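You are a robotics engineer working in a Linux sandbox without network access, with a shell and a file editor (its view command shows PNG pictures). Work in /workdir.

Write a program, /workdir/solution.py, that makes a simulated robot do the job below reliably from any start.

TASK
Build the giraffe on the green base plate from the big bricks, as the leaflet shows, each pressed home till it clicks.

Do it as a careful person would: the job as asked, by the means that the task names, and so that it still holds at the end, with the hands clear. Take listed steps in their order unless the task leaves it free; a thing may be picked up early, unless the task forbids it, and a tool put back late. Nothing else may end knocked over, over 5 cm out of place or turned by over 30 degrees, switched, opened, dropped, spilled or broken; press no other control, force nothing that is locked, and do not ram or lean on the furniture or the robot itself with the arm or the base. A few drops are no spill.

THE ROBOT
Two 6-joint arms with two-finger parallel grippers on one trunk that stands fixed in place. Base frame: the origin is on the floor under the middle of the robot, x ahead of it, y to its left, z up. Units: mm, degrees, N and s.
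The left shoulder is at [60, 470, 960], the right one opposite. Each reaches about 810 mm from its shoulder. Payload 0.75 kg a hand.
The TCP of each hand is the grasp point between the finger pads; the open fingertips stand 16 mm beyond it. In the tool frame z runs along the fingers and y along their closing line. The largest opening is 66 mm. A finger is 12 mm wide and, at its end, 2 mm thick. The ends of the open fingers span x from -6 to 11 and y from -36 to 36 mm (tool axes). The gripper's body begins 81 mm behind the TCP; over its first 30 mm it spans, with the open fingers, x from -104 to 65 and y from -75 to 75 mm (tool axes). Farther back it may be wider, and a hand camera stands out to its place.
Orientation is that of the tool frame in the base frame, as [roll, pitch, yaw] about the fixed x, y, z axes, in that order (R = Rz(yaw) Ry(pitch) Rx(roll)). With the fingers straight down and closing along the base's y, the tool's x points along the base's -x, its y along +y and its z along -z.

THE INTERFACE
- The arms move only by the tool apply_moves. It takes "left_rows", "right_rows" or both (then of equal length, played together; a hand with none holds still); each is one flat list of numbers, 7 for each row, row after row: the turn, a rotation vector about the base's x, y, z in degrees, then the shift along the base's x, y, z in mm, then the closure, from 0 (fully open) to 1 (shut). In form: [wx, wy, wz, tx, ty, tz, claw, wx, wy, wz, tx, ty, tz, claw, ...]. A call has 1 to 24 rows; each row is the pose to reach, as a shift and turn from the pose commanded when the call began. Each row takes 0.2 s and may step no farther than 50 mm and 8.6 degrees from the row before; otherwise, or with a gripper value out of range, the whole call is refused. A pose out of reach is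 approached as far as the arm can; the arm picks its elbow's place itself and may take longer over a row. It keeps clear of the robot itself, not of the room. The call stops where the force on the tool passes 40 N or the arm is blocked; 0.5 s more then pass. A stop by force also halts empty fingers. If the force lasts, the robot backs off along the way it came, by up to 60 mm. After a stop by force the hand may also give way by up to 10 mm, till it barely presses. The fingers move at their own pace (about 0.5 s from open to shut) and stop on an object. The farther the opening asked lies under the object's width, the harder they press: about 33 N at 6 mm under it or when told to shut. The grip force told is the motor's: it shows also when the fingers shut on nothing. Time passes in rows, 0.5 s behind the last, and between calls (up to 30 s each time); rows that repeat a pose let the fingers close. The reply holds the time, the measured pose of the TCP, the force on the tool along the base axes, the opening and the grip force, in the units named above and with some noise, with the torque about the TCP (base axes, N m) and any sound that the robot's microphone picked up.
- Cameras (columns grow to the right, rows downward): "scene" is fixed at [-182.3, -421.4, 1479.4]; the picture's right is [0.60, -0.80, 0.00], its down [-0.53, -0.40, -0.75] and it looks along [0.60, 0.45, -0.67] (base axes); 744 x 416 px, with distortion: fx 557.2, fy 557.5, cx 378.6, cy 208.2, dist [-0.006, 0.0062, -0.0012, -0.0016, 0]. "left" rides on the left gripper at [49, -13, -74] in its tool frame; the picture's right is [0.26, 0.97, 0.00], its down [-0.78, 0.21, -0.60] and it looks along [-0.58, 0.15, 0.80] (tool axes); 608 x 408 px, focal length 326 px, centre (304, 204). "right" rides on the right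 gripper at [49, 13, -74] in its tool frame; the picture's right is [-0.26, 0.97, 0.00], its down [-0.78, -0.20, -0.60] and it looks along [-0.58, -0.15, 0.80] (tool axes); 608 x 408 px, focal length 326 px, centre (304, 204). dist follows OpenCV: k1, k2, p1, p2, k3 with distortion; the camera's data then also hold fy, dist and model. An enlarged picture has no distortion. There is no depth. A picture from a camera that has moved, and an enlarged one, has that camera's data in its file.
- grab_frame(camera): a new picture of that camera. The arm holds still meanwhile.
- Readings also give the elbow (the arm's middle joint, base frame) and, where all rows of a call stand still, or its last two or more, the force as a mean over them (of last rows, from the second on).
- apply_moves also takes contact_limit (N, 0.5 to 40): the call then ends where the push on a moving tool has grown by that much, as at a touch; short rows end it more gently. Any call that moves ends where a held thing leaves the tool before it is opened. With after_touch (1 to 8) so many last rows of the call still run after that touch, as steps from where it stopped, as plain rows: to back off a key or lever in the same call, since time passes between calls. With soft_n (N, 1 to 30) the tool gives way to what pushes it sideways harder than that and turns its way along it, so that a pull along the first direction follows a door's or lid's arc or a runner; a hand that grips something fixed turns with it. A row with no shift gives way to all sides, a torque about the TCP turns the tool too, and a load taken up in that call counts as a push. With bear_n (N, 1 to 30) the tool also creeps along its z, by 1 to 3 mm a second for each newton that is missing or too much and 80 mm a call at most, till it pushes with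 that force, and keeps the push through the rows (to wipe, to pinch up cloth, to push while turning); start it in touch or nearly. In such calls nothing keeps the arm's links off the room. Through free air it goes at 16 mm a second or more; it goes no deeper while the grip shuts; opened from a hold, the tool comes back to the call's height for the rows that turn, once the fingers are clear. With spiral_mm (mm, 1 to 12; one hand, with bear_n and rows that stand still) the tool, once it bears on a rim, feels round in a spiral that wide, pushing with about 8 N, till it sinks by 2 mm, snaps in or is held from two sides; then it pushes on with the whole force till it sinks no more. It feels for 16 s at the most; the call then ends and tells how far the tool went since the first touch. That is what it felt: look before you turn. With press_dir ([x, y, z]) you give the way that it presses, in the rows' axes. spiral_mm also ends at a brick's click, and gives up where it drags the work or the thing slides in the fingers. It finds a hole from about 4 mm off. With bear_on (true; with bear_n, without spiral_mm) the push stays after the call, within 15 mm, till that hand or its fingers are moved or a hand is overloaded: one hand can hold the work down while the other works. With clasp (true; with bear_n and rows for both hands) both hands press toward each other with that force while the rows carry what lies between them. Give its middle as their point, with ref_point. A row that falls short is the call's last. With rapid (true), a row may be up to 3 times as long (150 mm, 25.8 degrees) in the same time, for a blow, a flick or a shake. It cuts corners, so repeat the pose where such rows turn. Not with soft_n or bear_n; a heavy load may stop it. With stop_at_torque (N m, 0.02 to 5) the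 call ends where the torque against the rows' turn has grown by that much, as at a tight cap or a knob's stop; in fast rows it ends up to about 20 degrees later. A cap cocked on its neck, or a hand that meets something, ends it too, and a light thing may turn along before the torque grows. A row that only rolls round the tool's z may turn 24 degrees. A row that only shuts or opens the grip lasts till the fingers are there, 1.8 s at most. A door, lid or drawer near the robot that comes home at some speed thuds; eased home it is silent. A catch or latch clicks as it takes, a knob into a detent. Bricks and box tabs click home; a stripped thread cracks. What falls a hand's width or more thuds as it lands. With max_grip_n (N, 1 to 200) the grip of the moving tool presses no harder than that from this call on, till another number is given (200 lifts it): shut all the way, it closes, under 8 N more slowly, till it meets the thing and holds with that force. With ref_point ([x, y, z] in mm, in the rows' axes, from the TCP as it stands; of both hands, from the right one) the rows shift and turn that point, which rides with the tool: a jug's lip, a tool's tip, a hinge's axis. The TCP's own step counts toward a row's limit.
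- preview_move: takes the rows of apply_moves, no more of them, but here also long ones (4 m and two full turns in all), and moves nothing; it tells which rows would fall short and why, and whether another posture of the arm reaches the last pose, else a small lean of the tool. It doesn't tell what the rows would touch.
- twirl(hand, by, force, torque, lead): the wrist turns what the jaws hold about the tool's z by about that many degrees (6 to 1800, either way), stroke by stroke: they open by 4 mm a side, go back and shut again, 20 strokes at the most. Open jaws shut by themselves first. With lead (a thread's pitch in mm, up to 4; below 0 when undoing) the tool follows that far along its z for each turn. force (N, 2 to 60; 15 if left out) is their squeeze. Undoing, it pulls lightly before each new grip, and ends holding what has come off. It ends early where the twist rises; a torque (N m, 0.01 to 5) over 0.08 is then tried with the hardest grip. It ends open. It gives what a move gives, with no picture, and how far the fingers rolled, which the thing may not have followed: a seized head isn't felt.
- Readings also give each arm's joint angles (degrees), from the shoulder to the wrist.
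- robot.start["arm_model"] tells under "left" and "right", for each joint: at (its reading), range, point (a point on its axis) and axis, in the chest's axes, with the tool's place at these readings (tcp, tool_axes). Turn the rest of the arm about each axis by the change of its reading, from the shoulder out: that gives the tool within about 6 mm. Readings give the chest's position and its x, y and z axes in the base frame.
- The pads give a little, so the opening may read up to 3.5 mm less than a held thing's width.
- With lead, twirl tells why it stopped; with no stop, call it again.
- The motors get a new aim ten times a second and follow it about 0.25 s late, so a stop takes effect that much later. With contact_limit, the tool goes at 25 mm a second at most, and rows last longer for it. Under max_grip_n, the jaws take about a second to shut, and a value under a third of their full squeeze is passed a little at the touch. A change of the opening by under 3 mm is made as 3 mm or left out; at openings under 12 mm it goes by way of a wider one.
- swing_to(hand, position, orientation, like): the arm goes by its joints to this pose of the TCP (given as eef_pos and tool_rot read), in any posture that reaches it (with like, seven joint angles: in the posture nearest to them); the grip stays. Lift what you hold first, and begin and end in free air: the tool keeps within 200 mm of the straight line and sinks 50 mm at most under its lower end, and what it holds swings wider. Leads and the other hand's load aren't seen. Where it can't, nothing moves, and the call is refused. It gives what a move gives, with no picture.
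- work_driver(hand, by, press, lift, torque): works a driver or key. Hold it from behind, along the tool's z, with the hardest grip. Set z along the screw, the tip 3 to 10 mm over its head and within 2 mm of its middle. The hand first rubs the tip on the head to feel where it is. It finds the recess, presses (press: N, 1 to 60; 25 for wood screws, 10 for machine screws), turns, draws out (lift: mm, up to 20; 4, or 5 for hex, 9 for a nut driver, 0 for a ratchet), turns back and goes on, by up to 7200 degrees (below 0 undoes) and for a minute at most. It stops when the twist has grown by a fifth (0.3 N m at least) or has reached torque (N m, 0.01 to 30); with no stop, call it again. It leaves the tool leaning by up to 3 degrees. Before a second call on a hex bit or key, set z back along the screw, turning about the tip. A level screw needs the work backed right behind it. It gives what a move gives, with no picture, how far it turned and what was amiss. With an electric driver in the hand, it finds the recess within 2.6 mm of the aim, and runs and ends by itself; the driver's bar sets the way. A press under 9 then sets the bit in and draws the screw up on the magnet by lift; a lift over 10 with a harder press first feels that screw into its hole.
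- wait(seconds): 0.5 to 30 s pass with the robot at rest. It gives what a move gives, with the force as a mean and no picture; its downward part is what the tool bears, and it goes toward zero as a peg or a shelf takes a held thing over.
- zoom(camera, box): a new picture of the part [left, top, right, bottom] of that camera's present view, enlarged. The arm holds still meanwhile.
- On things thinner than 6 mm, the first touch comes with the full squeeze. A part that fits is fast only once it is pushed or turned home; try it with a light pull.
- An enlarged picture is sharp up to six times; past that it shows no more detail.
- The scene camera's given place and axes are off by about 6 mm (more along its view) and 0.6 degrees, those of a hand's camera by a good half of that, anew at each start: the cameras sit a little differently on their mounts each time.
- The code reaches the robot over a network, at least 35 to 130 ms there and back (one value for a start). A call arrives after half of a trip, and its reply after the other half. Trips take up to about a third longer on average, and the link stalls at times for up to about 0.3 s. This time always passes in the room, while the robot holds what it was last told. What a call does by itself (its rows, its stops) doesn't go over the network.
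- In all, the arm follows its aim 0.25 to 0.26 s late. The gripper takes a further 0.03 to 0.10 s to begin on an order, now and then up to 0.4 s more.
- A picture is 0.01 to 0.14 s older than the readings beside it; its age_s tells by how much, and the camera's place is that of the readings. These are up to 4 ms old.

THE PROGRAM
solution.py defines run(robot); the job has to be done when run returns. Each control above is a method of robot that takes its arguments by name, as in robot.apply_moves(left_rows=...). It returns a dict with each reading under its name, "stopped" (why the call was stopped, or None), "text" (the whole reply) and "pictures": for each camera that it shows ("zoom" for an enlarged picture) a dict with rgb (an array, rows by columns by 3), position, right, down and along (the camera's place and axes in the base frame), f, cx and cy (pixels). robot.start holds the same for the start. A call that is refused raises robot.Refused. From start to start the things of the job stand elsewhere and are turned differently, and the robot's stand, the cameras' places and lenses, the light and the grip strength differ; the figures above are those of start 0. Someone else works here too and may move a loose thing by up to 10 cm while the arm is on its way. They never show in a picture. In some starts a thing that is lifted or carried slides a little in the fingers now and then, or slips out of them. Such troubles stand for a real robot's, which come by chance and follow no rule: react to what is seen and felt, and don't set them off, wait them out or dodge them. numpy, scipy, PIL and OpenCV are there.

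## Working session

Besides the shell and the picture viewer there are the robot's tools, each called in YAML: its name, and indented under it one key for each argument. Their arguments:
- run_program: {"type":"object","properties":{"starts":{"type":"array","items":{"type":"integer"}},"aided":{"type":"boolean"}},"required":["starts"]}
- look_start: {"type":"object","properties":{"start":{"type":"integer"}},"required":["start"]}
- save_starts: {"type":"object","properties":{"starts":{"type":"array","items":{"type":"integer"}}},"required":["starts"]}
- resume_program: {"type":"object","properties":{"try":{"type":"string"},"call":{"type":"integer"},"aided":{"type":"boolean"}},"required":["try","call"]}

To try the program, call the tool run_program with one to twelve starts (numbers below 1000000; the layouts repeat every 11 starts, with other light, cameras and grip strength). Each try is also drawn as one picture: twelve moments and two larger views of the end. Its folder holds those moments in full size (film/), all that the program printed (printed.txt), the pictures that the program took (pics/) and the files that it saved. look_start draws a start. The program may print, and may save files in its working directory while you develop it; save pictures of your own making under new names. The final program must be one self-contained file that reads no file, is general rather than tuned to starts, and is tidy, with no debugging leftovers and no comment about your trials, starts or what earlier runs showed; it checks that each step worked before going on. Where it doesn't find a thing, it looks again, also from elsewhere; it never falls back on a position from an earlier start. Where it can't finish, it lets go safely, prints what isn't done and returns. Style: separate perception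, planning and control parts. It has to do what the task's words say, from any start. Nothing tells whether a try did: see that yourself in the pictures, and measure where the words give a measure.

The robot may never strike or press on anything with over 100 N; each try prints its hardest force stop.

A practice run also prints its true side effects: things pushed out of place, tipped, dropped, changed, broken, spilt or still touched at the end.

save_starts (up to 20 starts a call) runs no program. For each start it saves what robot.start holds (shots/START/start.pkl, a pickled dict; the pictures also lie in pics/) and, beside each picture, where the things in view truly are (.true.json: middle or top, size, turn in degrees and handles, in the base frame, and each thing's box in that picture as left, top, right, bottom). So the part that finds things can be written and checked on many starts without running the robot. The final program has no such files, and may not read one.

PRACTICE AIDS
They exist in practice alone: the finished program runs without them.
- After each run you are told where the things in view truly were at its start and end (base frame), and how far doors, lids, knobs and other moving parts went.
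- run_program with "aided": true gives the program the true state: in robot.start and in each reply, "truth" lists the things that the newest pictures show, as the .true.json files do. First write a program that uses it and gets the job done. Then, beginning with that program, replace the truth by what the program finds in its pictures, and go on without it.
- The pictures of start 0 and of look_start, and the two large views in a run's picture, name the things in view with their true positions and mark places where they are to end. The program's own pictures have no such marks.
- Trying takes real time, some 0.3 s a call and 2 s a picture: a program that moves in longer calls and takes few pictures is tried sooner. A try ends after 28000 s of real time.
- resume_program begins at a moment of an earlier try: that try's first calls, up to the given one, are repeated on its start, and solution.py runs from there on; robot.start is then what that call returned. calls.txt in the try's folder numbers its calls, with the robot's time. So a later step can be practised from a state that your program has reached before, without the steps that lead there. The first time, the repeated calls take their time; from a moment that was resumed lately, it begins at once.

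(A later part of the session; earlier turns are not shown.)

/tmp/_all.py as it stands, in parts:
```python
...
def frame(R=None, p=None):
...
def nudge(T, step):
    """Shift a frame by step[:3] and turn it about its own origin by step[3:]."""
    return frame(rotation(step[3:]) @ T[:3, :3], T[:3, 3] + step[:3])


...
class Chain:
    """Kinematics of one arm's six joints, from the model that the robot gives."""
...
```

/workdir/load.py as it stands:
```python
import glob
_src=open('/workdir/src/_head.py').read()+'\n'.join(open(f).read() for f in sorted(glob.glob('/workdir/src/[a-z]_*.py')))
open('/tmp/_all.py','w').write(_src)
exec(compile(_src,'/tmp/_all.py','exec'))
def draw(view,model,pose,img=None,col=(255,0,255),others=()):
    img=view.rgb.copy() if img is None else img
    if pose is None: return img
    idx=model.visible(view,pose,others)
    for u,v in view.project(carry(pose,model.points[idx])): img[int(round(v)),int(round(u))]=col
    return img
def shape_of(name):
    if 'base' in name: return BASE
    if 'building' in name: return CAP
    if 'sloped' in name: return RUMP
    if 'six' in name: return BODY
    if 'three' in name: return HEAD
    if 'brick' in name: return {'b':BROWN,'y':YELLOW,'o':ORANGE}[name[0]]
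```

```bash
cd /workdir; cat runs/012_start1/out.txt | cut -c1-140
```

```text
swing lag [ 0.11 -0.45 -0.93 -0.19 -0.38  0.65]
mount [ 47.76  -9.62 -73.9 ]
offsets [ 0.    0.15 -0.24 -0.01 -0.11  4.62]
yellow 2x2 brick
  grasp err [-1.47  0.23 -1.    0.17  0.27 -0.22]
  gap 30.4 25.1 expect [ 4.08  0.53 22.79]
  in hand 0.86 [ 3.34  0.05 21.73] moved [-0.73  0.05 -1.06 -0.01 -0.7   0.03]
  look 0.87 0.86 off [-0.06 -0.73 25.6  -0.03 -0.11 -0.28] plate [293.83  68.05  32.04]
 hover [ 2.15 -2.07  8.58]
 trim [1.97 0.1  8.47]
  look 0.85 0.86 off [1.97 0.23 8.24 0.22 0.12 0.16] plate [294.04  67.78  32.03]
 land [1.99 1.39 4.04] [-1.7, 2.9, 5.9]
  look 0.85 0.86 off [1.97 1.6  4.17 0.42 0.24 0.11] plate [294.2   67.58  32.01]
 slide [1.95 1.15 4.22] [1.1, 0.9, 6.6]
  look 0.86 0.86 off [ 1.93  1.55  4.25 -0.15  0.62  0.24] plate [294.42  67.24  32.02]
 slide [ 0.42 -0.12  4.2 ] [-0.7, 1.2, 7.5]
  look 0.85 0.86 off [ 1.96  1.57  4.22 -0.93  0.72  0.1 ] plate [294.05  65.26  31.91]
 slide [1.89 1.45 4.22] [0.0, 2.0, 7.7]
  look 0.86 0.86 off [ 1.91  1.53  4.23 -0.93  0.73  0.15] plate [294.04  65.01  31.92]
 hover [1.09 1.6  6.74]
 trim [-0.7  -0.33  8.06]
 trim [-0.21  0.7   8.37]
 trim [-0.28  0.38  8.66]
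 land [ 0.37 -1.14  4.14] [-1.6, 2.6, 6.6]
  look 0.86 0.86 off [ 0.52 -1.32  4.09  0.3  -0.06 -0.27] plate [293.85  65.02  31.89]
 slide [ 0.51 -1.14  4.08] [-0.4, 2.2, 4.9]
  look 0.86 0.86 off [ 0.63 -1.35  4.01  0.54  0.15  0.16] plate [293.63  65.11  31.9 ]
 slide [ 0.63 -1.08  4.01] [0.3, 0.0, 6.1]
  look 0.86 0.86 off [ 0.59 -1.33  3.99  0.61  0.18 -0.01] plate [293.54  65.27  31.97]
 slide [ 0.58 -1.33  3.99] [-0.4, 0.7, 5.5]
  look 0.85 0.85 off [ 0.58 -1.29  3.99  0.61  0.15 -0.03] plate [293.55  65.24  31.98]
 hover [ 0.95 -1.93  8.32]
 trim [0.7  1.6  7.95]
 trim [ 0.49 -0.23  7.96]
 trim [ 0.58 -0.7   8.05]
 land [ 0.49 -2.7   4.27] [-0.1, 0.1, 2.7]
  look 0.85 0.86 off [ 0.59 -2.81  4.48 -0.89 -0.69 -0.06] plate [293.43  65.21  31.95]
 slide [ 0.48 -0.66  4.65] [-0.6, 0.6, 4.1]
  look 0.85 0.86 off [ 0.48 -0.69  4.28 -0.45 -0.11 -0.05] plate [293.34  65.33  31.94]
 slide [ 0.47 -0.7   4.28] [-0.7, 1.8, 4.6]
  look 0.85 0.86 off [ 0.47 -0.69  4.29 -0.47 -0.14 -0.06] plate [293.31  65.33  31.94]
 slide [ 0.47 -0.69  4.29] [-0.3, 0.6, 3.1]
  look 0.85 0.86 off [ 0.48 -0.69  4.28 -0.47 -0.13 -0.07] plate [293.3   65.3   31.95]
 hover [0.57 1.54 5.98]
 trim [-0.82 -1.58  7.11]
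 trim [-0.25  0.4   7.59]
 trim [-0.28  0.17  7.89]
 land [0.07 0.41 3.27] [-2.1, 3.7, 1.1]
  look 0.85 0.86 off [ 0.19  0.03  3.68  0.13 -0.08 -0.04] plate [293.12  65.37  32.  ]
 press 4 [-0.21 -0.39  3.28] [-0.7, 0.8, 4.1]
 press 8 [-0.08 -0.56  2.89] [-0.5, 1.6, 9.6]
 press 12 [-0.19 -0.41  0.99] [1.3, -1.5, 9.8]
   !! 63 None ['heard: click']
 press 16 [-0.15 -0.12  0.17] [0.5, -2.3, 16.0]
  look 0.84 0.85 off [ 0.22  0.07  0.    0.22 -0.1   0.08] plate [292.9   65.16  31.9 ]
orange 2x2 brick
  grasp err [-0.51 -0.4  -0.51 -0.07  0.03  0.13]
  gap 30.4 25.1 expect [ 2.88  0.97 23.29]
  in hand 0.90 [ 3.41  0.1  23.2 ] moved [ 0.54  0.1  -0.09 -0.31 -0.53  0.42]
  look 0.84 0.84 off [-0.34  0.18 28.17 -0.19  0.08 -0.16] plate [292.96  65.07  31.77]
 hover [0.13 2.25 7.11]
  look 0.83 0.83 off [ 0.29  2.21  6.93  0.05 -0.09 -0.11] plate [292.84  64.97  31.73]
 land [0.24 1.71 4.12] [-0.8, 0.4, 7.3]
  look 0.83 0.82 off [ 0.23  2.11  4.23  0.03 -0.17 -0.04] plate [292.98  64.77  31.79]
 slide [0.21 1.19 4.22] [-0.3, 2.2, 8.5]
  look 0.83 0.83 off [ 0.23  2.07  4.21 -0.28 -0.47 -0.09] plate [293.36  64.04  31.84]
 slide [0.33 1.21 4.21] [-0.1, 1.7, 8.4]
  look 0.83 0.83 off [ 0.23  2.03  4.23 -0.42 -0.6  -0.13] plate [293.8   63.43  31.9 ]
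 slide [-0.3   1.08  4.14] [-1.2, 2.0, 7.6]
  look 0.84 0.83 off [ 0.22  2.03  4.24 -0.62 -0.77 -0.17] plate [293.91  62.4   31.94]
 hover [0.24 1.98 4.61]
 trim [-0.59 -1.09  4.83]
 trim [ 0.05 -0.99  4.82]
 trim [ 0.27 -1.01  4.62]
 land [ 0.3  -1.76  4.52] [-2.9, 5.7, 6.4]
  look 0.84 0.82 off [ 0.2  -1.23  4.48 -0.29 -0.34  0.23] plate [294.24  61.98  31.95]
 slide [ 0.23 -1.38  4.48] [-1.1, 2.5, 5.6]
  look 0.85 0.82 off [ 0.2  -1.24  4.48 -0.32 -0.37  0.22] plate [294.36  61.82  31.95]
 slide [ 0.14 -1.33  4.48] [-0.8, 2.5, 6.2]
  look 0.85 0.83 off [ 0.19 -1.27  4.5  -0.34 -0.37  0.24] plate [294.34  61.74  31.99]
 slide [ 0.16 -1.24  4.51] [0.3, 0.1, 4.3]
  look 0.85 0.82 off [ 0.18 -1.24  4.48 -0.32 -0.35  0.21] plate [294.4   61.68  31.96]
 hover [0.17 1.38 6.56]
 trim [-0.27  0.48  7.77]
 trim [ 0.49 -1.05  8.76]
 trim [ 0.55 -1.38  9.47]
 land [-0.93 -2.6   6.  ] [0.1, 0.2, 1.5]
 land [-0.11 -4.39  4.69] [0.7, 0.7, 1.1]
  look 0.84 0.83 off [-0.19 -4.14  4.7  -0.92 -0.9  -0.28] plate [294.61  61.54  32.02]
 slide [-0.25 -0.52  4.78] [-0.2, 0.4, 1.1]
  look 0.84 0.83 off [-0.03 -0.56  4.52 -0.13 -0.12 -0.06] plate [294.4   61.51  31.98]
 press 4 [-0.08  0.29  3.23] [-1.1, 1.4, 5.2]
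 press 8 [0.02 0.23 2.93] [0.3, 0.3, 8.7]
 press 12 [-0.24  0.24  1.02] [-0.8, 1.5, 11.5]
   !! 113 None ['heard: click']
 press 16 [-0.21  0.08  0.31] [2.0, -2.8, 15.5]
  look 0.84 0.83 off [0.18 0.05 0.21 0.22 0.24 0.19] plate [294.07  61.44  31.96]
yellow 2x6 brick
  grasp err [-0.54 -0.85  0.75  0.11 -0.04  0.04]
  gap 30.4 24.8 expect [ 2.82 -0.82 22.54]
  in hand 0.87 [ 2.84  0.09 22.79] moved [ 0.02  0.09  0.25  0.02 -0.19  0.01]
  look 0.87 0.86 off [-2.6  -0.54 26.51 -0.58  0.43 -0.51] plate [293.99  61.95  32.12]
 hover [2.57 1.15 5.4 ]
 trim [-0.11 -1.09  5.56]
 trim [-0.06 -0.97  5.56]
 trim [ 0.03 -1.02  5.46]
  look 0.86 0.85 off [-0.22 -1.15  5.69 -0.15  0.52  0.1 ] plate [294.08  62.05  32.16]
 land [-0.32 -1.69  4.6 ] [-4.2, 4.8, 5.8]
  look 0.86 0.87 off [-0.19 -1.19  4.65 -0.13  0.45  0.14] plate [294.29  61.54  32.13]
 slide [ 0.15 -0.83  4.54] [-2.2, 1.7, 3.6]
  look 0.85 0.83 off [ 0.21 -0.73  4.49  0.05  0.33 -0.04] plate [294.35  61.32  32.12]
 slide [ 0.17 -0.57  4.5 ] [-1.4, 2.5, 3.5]
  look 0.85 0.83 off [ 0.18 -0.61  4.51  0.05  0.36 -0.19] plate [294.35  61.25  32.08]
 slide [ 0.24 -0.64  4.51] [-1.5, 3.1, 2.3]
  look 0.85 0.82 off [ 0.17 -0.66  4.51  0.15  0.39 -0.15] plate [294.42  61.24  32.12]
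 press 4 [0.18 0.37 3.69] [-0.3, -0.2, 7.4]
 press 8 [0.18 0.38 3.49] [-1.3, 2.8, 10.2]
 press 12 [0.26 0.33 3.3 ] [-0.4, 1.2, 15.4]
 press 16 [0.4  0.36 3.2 ] [0.1, -0.2, 19.5]
 press 20 [0.35 0.27 3.  ] [-0.5, -0.2, 23.0]
   !! 147 None ['heard: click']
 press 24 [0.05 0.22 0.68] [-0.2, -0.1, 21.8]
  look 0.85 0.83 off [ 0.    0.21  0.31  0.29  0.16 -0.02] plate [294.54  61.32  32.1 ]
brown 2x2 brick
  grasp err [-0.71 -0.75  0.83 -0.19 -0.29 -0.27]
  gap 30.4 25.2 expect [ 2.56 -0.66 23.12]
  in hand 0.90 [ 2.34  0.07 23.27] moved [-0.22  0.07  0.15  0.11 -0.75  0.11]
  look 0.82 0.79 off [-4.41 -1.92 26.08 -0.06 -0.38 -0.03] plate [293.82  62.94  32.15]
 hover [-1.63 -0.35  8.78]
 trim [-1.3  -0.19  8.48]
 trim [-1.81  0.09  8.19]
  look 0.84 0.81 off [-1.77 -0.21  7.85 -0.24 -0.07  0.1 ] plate [293.66  63.41  32.18]
 land [-0.91 -0.16  4.04] [-0.1, -0.9, 3.6]
  look 0.86 0.80 off [-1.05 -0.16  4.36 -0.28 -0.12  0.14] plate [293.79  63.55  32.15]
 slide [-0.91 -0.13  4.36] [-1.0, 1.0, 4.3]
  look 0.86 0.81 off [-1.02 -0.12  4.33 -0.27 -0.09  0.1 ] plate [293.91  63.65  32.15]
 slide [-1.02 -0.12  4.33] [-3.2, 0.6, 5.2]
  look 0.86 0.81 off [-0.99 -0.14  4.32 -0.27 -0.12  0.07] plate [293.92  63.69  32.15]
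 slide [-0.99 -0.12  4.33] [-2.3, 0.7, 3.4]
  look 0.86 0.80 off [-0.98 -0.13  4.31 -0.22 -0.11  0.07] plate [293.93  63.75  32.14]
 hover [1.74 1.32 6.69]
 trim [0.13 0.89 7.31]
 trim [0.14 0.49 7.7 ]
 trim [0.23 0.04 8.31]
 land [ 0.78 -2.67  4.51] [1.3, -1.1, 5.8]
  look 0.85 0.82 off [ 0.74 -2.39  4.39 -0.57  0.04  0.05] plate [294.06  63.68  32.11]
 slide [ 0.64 -1.16  4.39] [-0.6, 0.0, 1.3]
  look 0.86 0.81 off [ 0.81 -1.61  4.37 -0.57  0.47  0.38] plate [293.77  63.94  32.15]
 slide [ 0.81 -0.24  2.87] [1.4, -2.2, 4.8]
  look 0.86 0.80 off [ 0.27 -0.09  3.19 -0.4   0.73 -0.11] plate [294.25  64.03  32.21]
 press 4 [ 0.3  -0.03  2.9 ] [0.8, 0.1, 6.7]
 press 8 [ 0.27 -0.03  2.81] [2.3, -2.4, 8.9]
 press 12 [0.34 0.87 0.71] [2.0, -3.9, 10.7]
 press 16 [0.31 1.04 0.3 ] [3.6, -5.1, 14.8]
 press 20 [0.36 1.13 0.3 ] [2.0, -2.5, 17.8]
 press 24 [ 0.48  0.91 -0.09] [3.0, -3.9, 20.6]
   !! 191 None ['heard: click']
 press 28 [ 0.32  1.05 -0.49] [1.5, -2.3, 24.1]
  look 0.88 0.81 off [ 0.28  0.05 -0.18  0.68 -0.11 -0.13] plate [294.    64.99  32.19]
brown 2x2 plate
  grasp err [ 0.97 -0.32 -0.05  0.   -0.06 -0.05]
  gap 30.9 25.5 expect [ 4.43 -0.16 17.45]
  in hand 0.91 [ 5.07  0.11 17.3 ] moved [ 0.64  0.11 -0.15 -0.35 -0.71 -0.01]
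  look 0.83 0.79 off [-2.58  2.26 24.81  0.27 -0.31 -0.12] plate [293.17  66.28  32.12]
 hover [ 0.56 -1.45  8.52]
 trim [0.16 0.69 6.94]
 trim [0.15 0.33 6.35]
  look 0.85 0.80 off [0.12 0.44 6.54 0.16 0.13 0.12] plate [293.24  66.36  32.07]
 land [ 0.65 -0.64  3.14] [-1.8, 2.3, 3.6]
  look 0.85 0.79 off [ 0.13 -0.19  3.24  0.01  0.17  0.1 ] plate [293.85  66.43  32.11]
 press 4 [ 0.13 -0.17  2.85] [-0.3, -0.6, 6.9]
 press 8 [ 0.29 -0.01  0.94] [-0.3, -0.2, 10.4]
 press 12 [ 0.09  0.27 -0.05] [0.7, -0.8, 11.9]
 press 16 [ 0.09  0.27 -0.15] [1.4, -3.3, 15.1]
   !! 217 None ['heard: click']
 press 20 [ 0.09  0.28 -0.54] [0.9, -2.0, 20.1]
  look 0.79 0.79 off [ 0.11 -0.06 -0.27 -0.32 -0.77 -0.11] plate [293.83  66.81  32.16]
```

```bash
cd /workdir; cat > t12.py <<'E'
from exp import *
import sys
class L: pass
def seq(run):
    log=pickle.load(open(f'runs/{run}/log.pkl','rb')); st=log[0][2]
    lk=L(); lk.robot=L(); lk.robot.start=st; lk.readings=st
    a=Arm(lk,'left',Chain(st,'left'),lambda:0)
    for i,(n,kw,rep) in enumerate(log[1:],1):
        if 'left_eef_pos' not in rep: continue
        rows=[]
        if n=='swing_to' and kw['hand']=='left': a.aim=frame(Rotation.from_euler('xyz',kw['orientation'],degrees=True).as_matrix(),kw['position'])
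        if n=='apply_moves' and 'left_rows' in kw:
            rows=[nudge(a.aim,np.r_[r[3:6],r[:3]]) for r in np.reshape(kw['left_rows'],(-1,7))]; a.aim=rows[-1]
        lk.readings=rep; yield i,n,rows,a,rep
if __name__=='__main__':
  prev=None
  for i,n,rows,a,rep in seq('010_start1'):
    if n=='apply_moves': first=a.aimed_joints-a.joints
    if n=='wait':
        qa=a.aimed_joints; 
        if prev is not None and i>85: j=np.abs(qa-prev).argmax(); print(j+1,f'{(qa-prev)[j]:5.2f}',first[3:],qa-a.joints,rep['left_mean force'],rep['left_torque'])
        prev=qa
E
python3 t12.py
```

```text
3  0.10 [-0.06  0.32 -0.08] [ 0.08 -0.64 -0.44 -0.05  0.28 -0.08] [0.54, -0.79, 0.31] [0.02, -0.01, 0.05]
4  0.64 [ 0.34  0.03 -0.04] [ 0.08 -0.67 -0.43  0.33  0.04 -0.05] [-0.04, 0.7, 0.79] [-0.05, -0.06, -0.01]
4  0.10 [ 0.43  0.03 -0.05] [ 0.08 -0.67 -0.45  0.43  0.   -0.05] [-0.32, 0.68, 0.48] [0.0, -0.05, 0.02]
4  0.10 [-0.09  0.32  0.24] [ 0.08 -0.68 -0.47 -0.09  0.29  0.24] [1.01, -1.7, 0.32] [0.06, 0.03, 0.03]
4  0.20 [0.11 0.29 0.24] [ 0.07 -0.69 -0.51  0.11  0.33  0.24] [0.22, -0.38, 0.52] [0.04, 0.01, 0.02]
4  0.40 [0.19 0.02 0.14] [ 0.06 -0.68 -0.55  0.18  0.02  0.14] [-0.77, 1.89, 0.8] [-0.04, -0.06, -0.09]
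4 -0.07 [ 0.12 -0.21  0.13] [ 0.05 -0.7  -0.5   0.12 -0.21  0.13] [-1.25, 2.04, 0.42] [-0.07, -0.07, -0.05]
4 -0.07 [ 0.05 -0.25  0.14] [ 0.05 -0.73 -0.43  0.05 -0.27  0.13] [-1.04, 2.2, 0.55] [-0.04, -0.04, -0.07]
4 -0.10 [-0.06 -0.07  0.13] [ 0.06 -0.75 -0.46 -0.07  0.14  0.14] [0.82, -1.18, 0.29] [0.04, 0.07, 0.01]
4 -0.10 [-0.16  0.14  0.14] [ 0.05 -0.76 -0.45 -0.16  0.11  0.14] [0.65, -0.98, 0.2] [0.03, 0.05, 0.02]
4 -0.20 [-0.36  0.11  0.14] [ 0.05 -0.77 -0.47 -0.37  0.11  0.14] [0.57, -0.77, 0.34] [0.0, 0.04, 0.02]
4 -0.40 [-0.34  0.01  0.1 ] [ 0.05 -0.74 -0.54 -0.34  0.    0.1 ] [-0.17, 0.79, 0.67] [0.01, 0.02, 0.07]
4  0.07 [-0.26 -0.09  0.2 ] [ 0.06 -0.74 -0.53 -0.26 -0.09  0.2 ] [-1.59, 2.31, 0.52] [-0.07, 0.0, 0.07]
4  0.07 [-0.19 -0.09  0.2 ] [ 0.06 -0.75 -0.51 -0.19 -0.08  0.2 ] [-1.32, 1.63, 0.79] [-0.06, 0.0, 0.1]
4  0.10 [-0.08 -0.08  0.21] [ 0.06 -0.76 -0.49 -0.09 -0.08  0.2 ] [-1.39, 1.33, 0.48] [-0.03, -0.01, 0.05]
5  0.74 [ 0.07 -0.14  0.21] [ 0.07 -0.76 -0.4   0.07 -0.18  0.21] [-1.54, 2.22, 0.52] [-0.11, -0.04, 0.01]
5  0.10 [0.06 0.02 0.21] [ 0.06 -0.75 -0.44  0.07  0.01  0.21] [0.23, -0.01, 0.81] [0.02, 0.06, -0.02]
5  0.10 [0.07 0.12 0.21] [ 0.06 -0.79 -0.42  0.07  0.1   0.21] [0.04, 0.13, 0.58] [0.04, 0.08, 0.03]
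5  0.20 [0.07 0.36 0.21] [ 0.06 -0.78 -0.46  0.07  0.33  0.21] [1.23, -1.73, 0.22] [0.04, 0.02, -0.01]
5  0.40 [-0.19  0.34  0.2 ] [ 0.07 -0.8  -0.46 -0.2   0.32  0.2 ] [-0.3, 0.63, 0.29] [-0.03, -0.08, 0.04]
5 -0.12 [-0.19  0.2   0.2 ] [ 0.08 -0.81 -0.47 -0.19  0.2   0.2 ] [-0.61, 0.31, 0.27] [-0.06, -0.03, 0.03]
5 -0.12 [-0.19  0.08  0.2 ] [ 0.08 -0.81 -0.47 -0.19  0.08  0.2 ] [-0.73, 0.47, 0.26] [-0.03, -0.02, 0.02]
5 -0.10 [-0.17 -0.02  0.24] [ 0.07 -0.82 -0.47 -0.18  0.19  0.24] [0.52, -1.21, 0.27] [0.03, 0.04, 0.01]
5 -0.10 [-0.18  0.09  0.24] [ 0.07 -0.83 -0.49 -0.18  0.09  0.24] [0.23, -0.16, 0.33] [0.01, 0.03, 0.02]
5 -0.20 [-0.18 -0.11  0.24] [ 0.07 -0.81 -0.5  -0.18 -0.12  0.24] [-0.6, 1.2, -0.07] [-0.05, -0.03, 0.03]
5 -0.40 [-0.18 -0.46  0.24] [ 0.07 -0.85 -0.43 -0.18 -0.45  0.24] [-0.66, 1.13, 0.59] [0.03, 0.03, 0.0]
5  0.12 [-0.18 -0.17  0.25] [ 0.04 -0.88 -0.42 -0.2  -0.15  0.23] [-0.12, 0.46, 0.2] [0.03, 0.01, -0.02]
5  0.12 [-0.18 -0.04  0.23] [ 0.04 -0.87 -0.43 -0.18 -0.04  0.23] [1.09, -1.6, -0.05] [0.01, 0.07, 0.0]
5  0.10 [-0.18  0.06  0.23] [ 0.04 -0.87 -0.45 -0.18  0.06  0.23] [1.15, -1.21, 0.07] [0.04, 0.05, 0.01]
6  0.98 [-0.27 -0.04  0.69] [ 0.07 -0.86 -0.49 -0.28 -0.04  0.7 ] [-0.88, 0.74, -0.23] [-0.08, -0.06, -0.04]
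6  0.10 [-0.29 -0.04  0.7 ] [ 0.06 -0.86 -0.48 -0.29 -0.04  0.7 ] [-0.74, 1.48, 0.64] [0.0, 0.0, -0.12]
6  0.10 [0.18 0.03 0.1 ] [ 0.05 -0.87 -0.46  0.19  0.04  0.09] [-0.07, -0.01, 0.61] [0.02, 0.08, -0.04]
6  0.20 [ 0.12 -0.13  0.17] [ 0.05 -0.87 -0.44  0.12 -0.12  0.16] [-1.93, 3.15, 0.94] [-0.08, -0.03, -0.11]
6  0.40 [ 0.13 -0.16  0.5 ] [ 0.05 -0.88 -0.39  0.14 -0.15  0.51] [-1.22, 2.15, 0.83] [-0.05, -0.01, -0.04]
6 -0.24 [ 0.13 -0.15  0.26] [ 0.03 -0.89 -0.36  0.13 -0.15  0.26] [-0.77, 1.82, 0.28] [-0.02, -0.05, -0.08]
6 -0.24 [ 0.13 -0.15  0.02] [ 0.03 -0.9  -0.35  0.13 -0.14  0.02] [-0.84, 1.87, 0.74] [0.02, -0.05, -0.06]
6 -0.10 [ 0.13 -0.1  -0.08] [-0.   -0.92 -0.33  0.11  0.01 -0.09] [0.78, -0.49, 0.04] [0.04, 0.06, -0.01]
6 -0.10 [ 0.11  0.01 -0.19] [-0.01 -0.91 -0.35  0.11  0.   -0.19] [0.49, -0.52, 0.09] [0.03, 0.06, 0.0]
6 -0.20 [ 0.09 -0.29 -0.18] [ 0.   -0.94 -0.26  0.09 -0.34 -0.18] [-1.95, 3.05, 0.21] [-0.1, -0.01, 0.03]
6 -0.40 [ 0.08 -0.34 -0.58] [-0.   -0.94 -0.23  0.08 -0.34 -0.58] [-1.72, 2.65, 0.27] [-0.01, -0.02, 0.04]
6  0.24 [ 0.08 -0.34 -0.34] [ 0.01 -0.95 -0.22  0.09 -0.34 -0.34] [-0.65, 1.3, 0.13] [-0.03, -0.04, 0.03]
6  0.24 [ 0.09 -0.37 -0.1 ] [ 0.02 -0.97 -0.17  0.07 -0.36 -0.04] [-0.96, 1.08, 0.3] [-0.01, -0.02, 0.0]
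6  0.10 [ 0.06 -0.19  0.07] [ 0.02 -0.94 -0.19  0.06 -0.18  0.07] [0.32, -0.58, 0.06] [0.05, 0.08, -0.04]
```

```bash
cd /workdir && ls && wc -l src/*.py exp.py solution.py load.py && cat src/_head.py src/a_geom.py src/b_shape.py
```

```text
__pycache__
devlib.py
exp.py
exp_place1.py
load.py
mont.py
pics
runs
shots
solution.py
src
start0
t1.py
t10.py
t11.py
t12.py
t2.py
t3.py
t4.py
t5.py
t6.py
t7.py
t8.py
t9.py
vis0.py
   12 src/_head.py
   61 src/a_geom.py
   89 src/b_shape.py
  183 src/c_fit.py
  141 src/d_find.py
   81 src/f_kin.py
   80 src/g_map.py
   50 src/h_eye.py
  137 src/k_arm.py
   64 exp.py
   40 solution.py
   17 load.py
  955 total
"""Build the giraffe of the leaflet from big bricks on the green base plate."""
import collections
import functools
import itertools
import math

import cv2
import numpy as np
from scipy.optimize import least_squares, minimize
from scipy.spatial.transform import Rotation


# ---------------------------------------------------------------- geometry

def frame(R=None, p=None):
    T = np.eye(4)
    if R is not None:
        T[:3, :3] = R
    if p is not None:
        T[:3, 3] = p
    return T


def inverse(T):
    return frame(T[:3, :3].T, -T[:3, :3].T @ T[:3, 3])


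def rotation(vector):
    return Rotation.from_rotvec(vector, degrees=True).as_matrix()


def rotvec(R):
    return Rotation.from_matrix(R).as_rotvec(degrees=True)


def level(x, y, z, yaw=0.0):
    """An upright frame at a place, turned about the vertical."""
    return frame(rotation([0, 0, yaw]), [x, y, z])


def carry(T, points):
    return np.asarray(points, float) @ T[:3, :3].T + T[:3, 3]


def nudge(T, step):
    """Shift a frame by step[:3] and turn it about its own origin by step[3:]."""
    return frame(rotation(step[3:]) @ T[:3, :3], T[:3, 3] + step[:3])


def difference(A, B):
    """The step that takes frame B to frame A."""
    return np.concatenate([A[:3, 3] - B[:3, 3], rotvec(A[:3, :3] @ B[:3, :3].T)])


def wrap(angle, period=360.0):
    return (angle + period / 2) % period - period / 2


def heading(vector):
    return math.degrees(math.atan2(vector[1], vector[0]))


def towards(angle):
    return np.array([math.cos(math.radians(angle)), math.sin(math.radians(angle)), 0.0])


def tilt_of(T):
    return math.degrees(math.acos(np.clip(T[2, 2], -1, 1)))


def norm(vector):
    return float(np.linalg.norm(vector))

# ---------------------------------------------------------------- the parts

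PITCH = 16.0
BRICK_HEIGHT = 19.2
PLATE_HEIGHT = 6.4
STUD_HEIGHT = 4.4
STUD_RADIUS = 4.6
STUD_BORE = 2.87
SIDE_PLAY = 0.45
SLOPE_TOE = 6.6


class Shape:
    """A building part: origin in the middle of its foot, x along its length."""

    def __init__(self, name, colour, length, width, height, sloped=False):
        self.name, self.colour, self.height, self.sloped = name, colour, height, sloped
        a, b = (length * PITCH - SIDE_PLAY) / 2, (width * PITCH - SIDE_PLAY) / 2
        self.half = np.array([a, b])
        self.radius = math.hypot(a, b)
        self.period = 360.0 if sloped else 90.0 if length == width else 180.0
        self.studs = np.array([((i - (length - 1) / 2) * PITCH, (j - (width - 1) / 2) * PITCH)
                               for i in range(int(sloped), length) for j in range(width)])
        profile = [(-a, 0), (a, 0), (a, height)]
        profile += [(0, height), (-a, SLOPE_TOE)] if sloped else [(-a, height)]
        self.corners = np.array([(x, y, z) for x, z in profile for y in (-b, b)], float)
        planes, edges = [[0, 1, 0, b], [0, -1, 0, b]], []
        for (x0, z0), (x1, z1) in zip(profile, profile[1:] + profile[:1]):
            normal = np.array([z1 - z0, 0, x0 - x1]) / math.hypot(x1 - x0, z1 - z0)
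            planes.append([*normal, normal @ [x0, 0, z0]])
            edges += [((x0, -b, z0), (x0, b, z0))] + [((x0, y, z0), (x1, y, z1)) for y in (-b, b)]
        self.planes = np.array(planes)
        self._sample(edges)
        ring = np.array([towards(angle)[:2] for angle in range(0, 360, 45)]) * STUD_RADIUS
        tops = (self.studs[:, None] + ring[None]).reshape(-1, 2)
        self.hull = np.vstack([self.corners, np.c_[tops, np.full(len(tops), height + STUD_HEIGHT)]])

    def _sample(self, edges):
        """Points along all edges and stud rims; each stud and piece of edge is one group."""
        points, tangents, groups = [], [], []
        for number, centre in enumerate(self.studs):
            top = self.height + STUD_HEIGHT
            for radius, z, count in ((STUD_RADIUS, top, 16), (STUD_BORE, top, 16), (STUD_RADIUS, self.height, 16)):
                for angle in (np.arange(count) + 0.5) * 360 / count:
                    points.append(radius * towards(angle) + [*centre, z])
                    tangents.append(towards(angle + 90))
                    groups.append(number)
        number = len(self.studs)
        for start, end in edges:
            start, end = np.array(start, float), np.array(end, float)
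            pieces = max(1, round(norm(end - start) / PITCH))
            count = max(4, round(norm(end - start) / pieces))
            for i in range(pieces * count):
                points.append(start + (i + 0.5) / (pieces * count) * (end - start))
                tangents.append((end - start) / norm(end - start))
                groups.append(number + i // count)
            number += pieces
        self.points, self.tangents, self.groups = np.array(points), np.array(tangents), np.array(groups)

    def hides(self, points, eye, margin=-0.04, studs=True):
        """Which points (own frame) lie behind this part as seen from the eye."""
        rays = eye - points
        room = self.planes[:, 3] + margin - points @ self.planes[:, :3].T
        rate = rays @ self.planes[:, :3].T
        reach = room / np.where(np.abs(rate) < 1e-9, 1e-9, rate)
        hidden = np.where(rate < 0, reach, 0).max(1).clip(0) < np.where(rate >= 0, reach, 1).min(1).clip(None, 1)
        if studs:
            rise = np.where(np.abs(rays[:, 2]) < 1e-9, 1e-9, rays[:, 2])
            ends = (np.array([[self.height], [self.height + STUD_HEIGHT + margin]]) - points[:, 2]) / rise
            low, high = ends.min(0).clip(0), ends.max(0)
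            open_ = np.nonzero((high > low) & ~hidden)[0]
            if len(open_):
                offset, ray = self.studs[None] - points[open_, None, :2], rays[open_, None, :2]
                along = ((offset * ray).sum(2) / ((ray * ray).sum(2) + 1e-12)).clip(low[open_, None], high[open_, None])
                miss = ((offset - along[..., None] * ray) ** 2).sum(2)
                hidden[open_] = (miss < (STUD_RADIUS + margin) ** 2).any(1)
        return hidden


BASE = Shape("green base plate", "green", 8, 6, PLATE_HEIGHT)
BROWN = Shape("brown 2x2 brick", "brown", 2, 2, BRICK_HEIGHT)
YELLOW = Shape("yellow 2x2 brick", "yellow", 2, 2, BRICK_HEIGHT)
ORANGE = Shape("orange 2x2 brick", "orange", 2, 2, BRICK_HEIGHT)
BODY = Shape("yellow 2x6 brick", "yellow", 6, 2, BRICK_HEIGHT)
HEAD = Shape("yellow 2x3 brick", "yellow", 3, 2, BRICK_HEIGHT)
RUMP = Shape("orange sloped brick", "orange", 2, 2, BRICK_HEIGHT, sloped=True)
CAP = Shape("brown 2x2 plate", "brown", 2, 2, PLATE_HEIGHT)
SHAPES = (BASE, BROWN, YELLOW, ORANGE, BODY, HEAD, RUMP, CAP)
```

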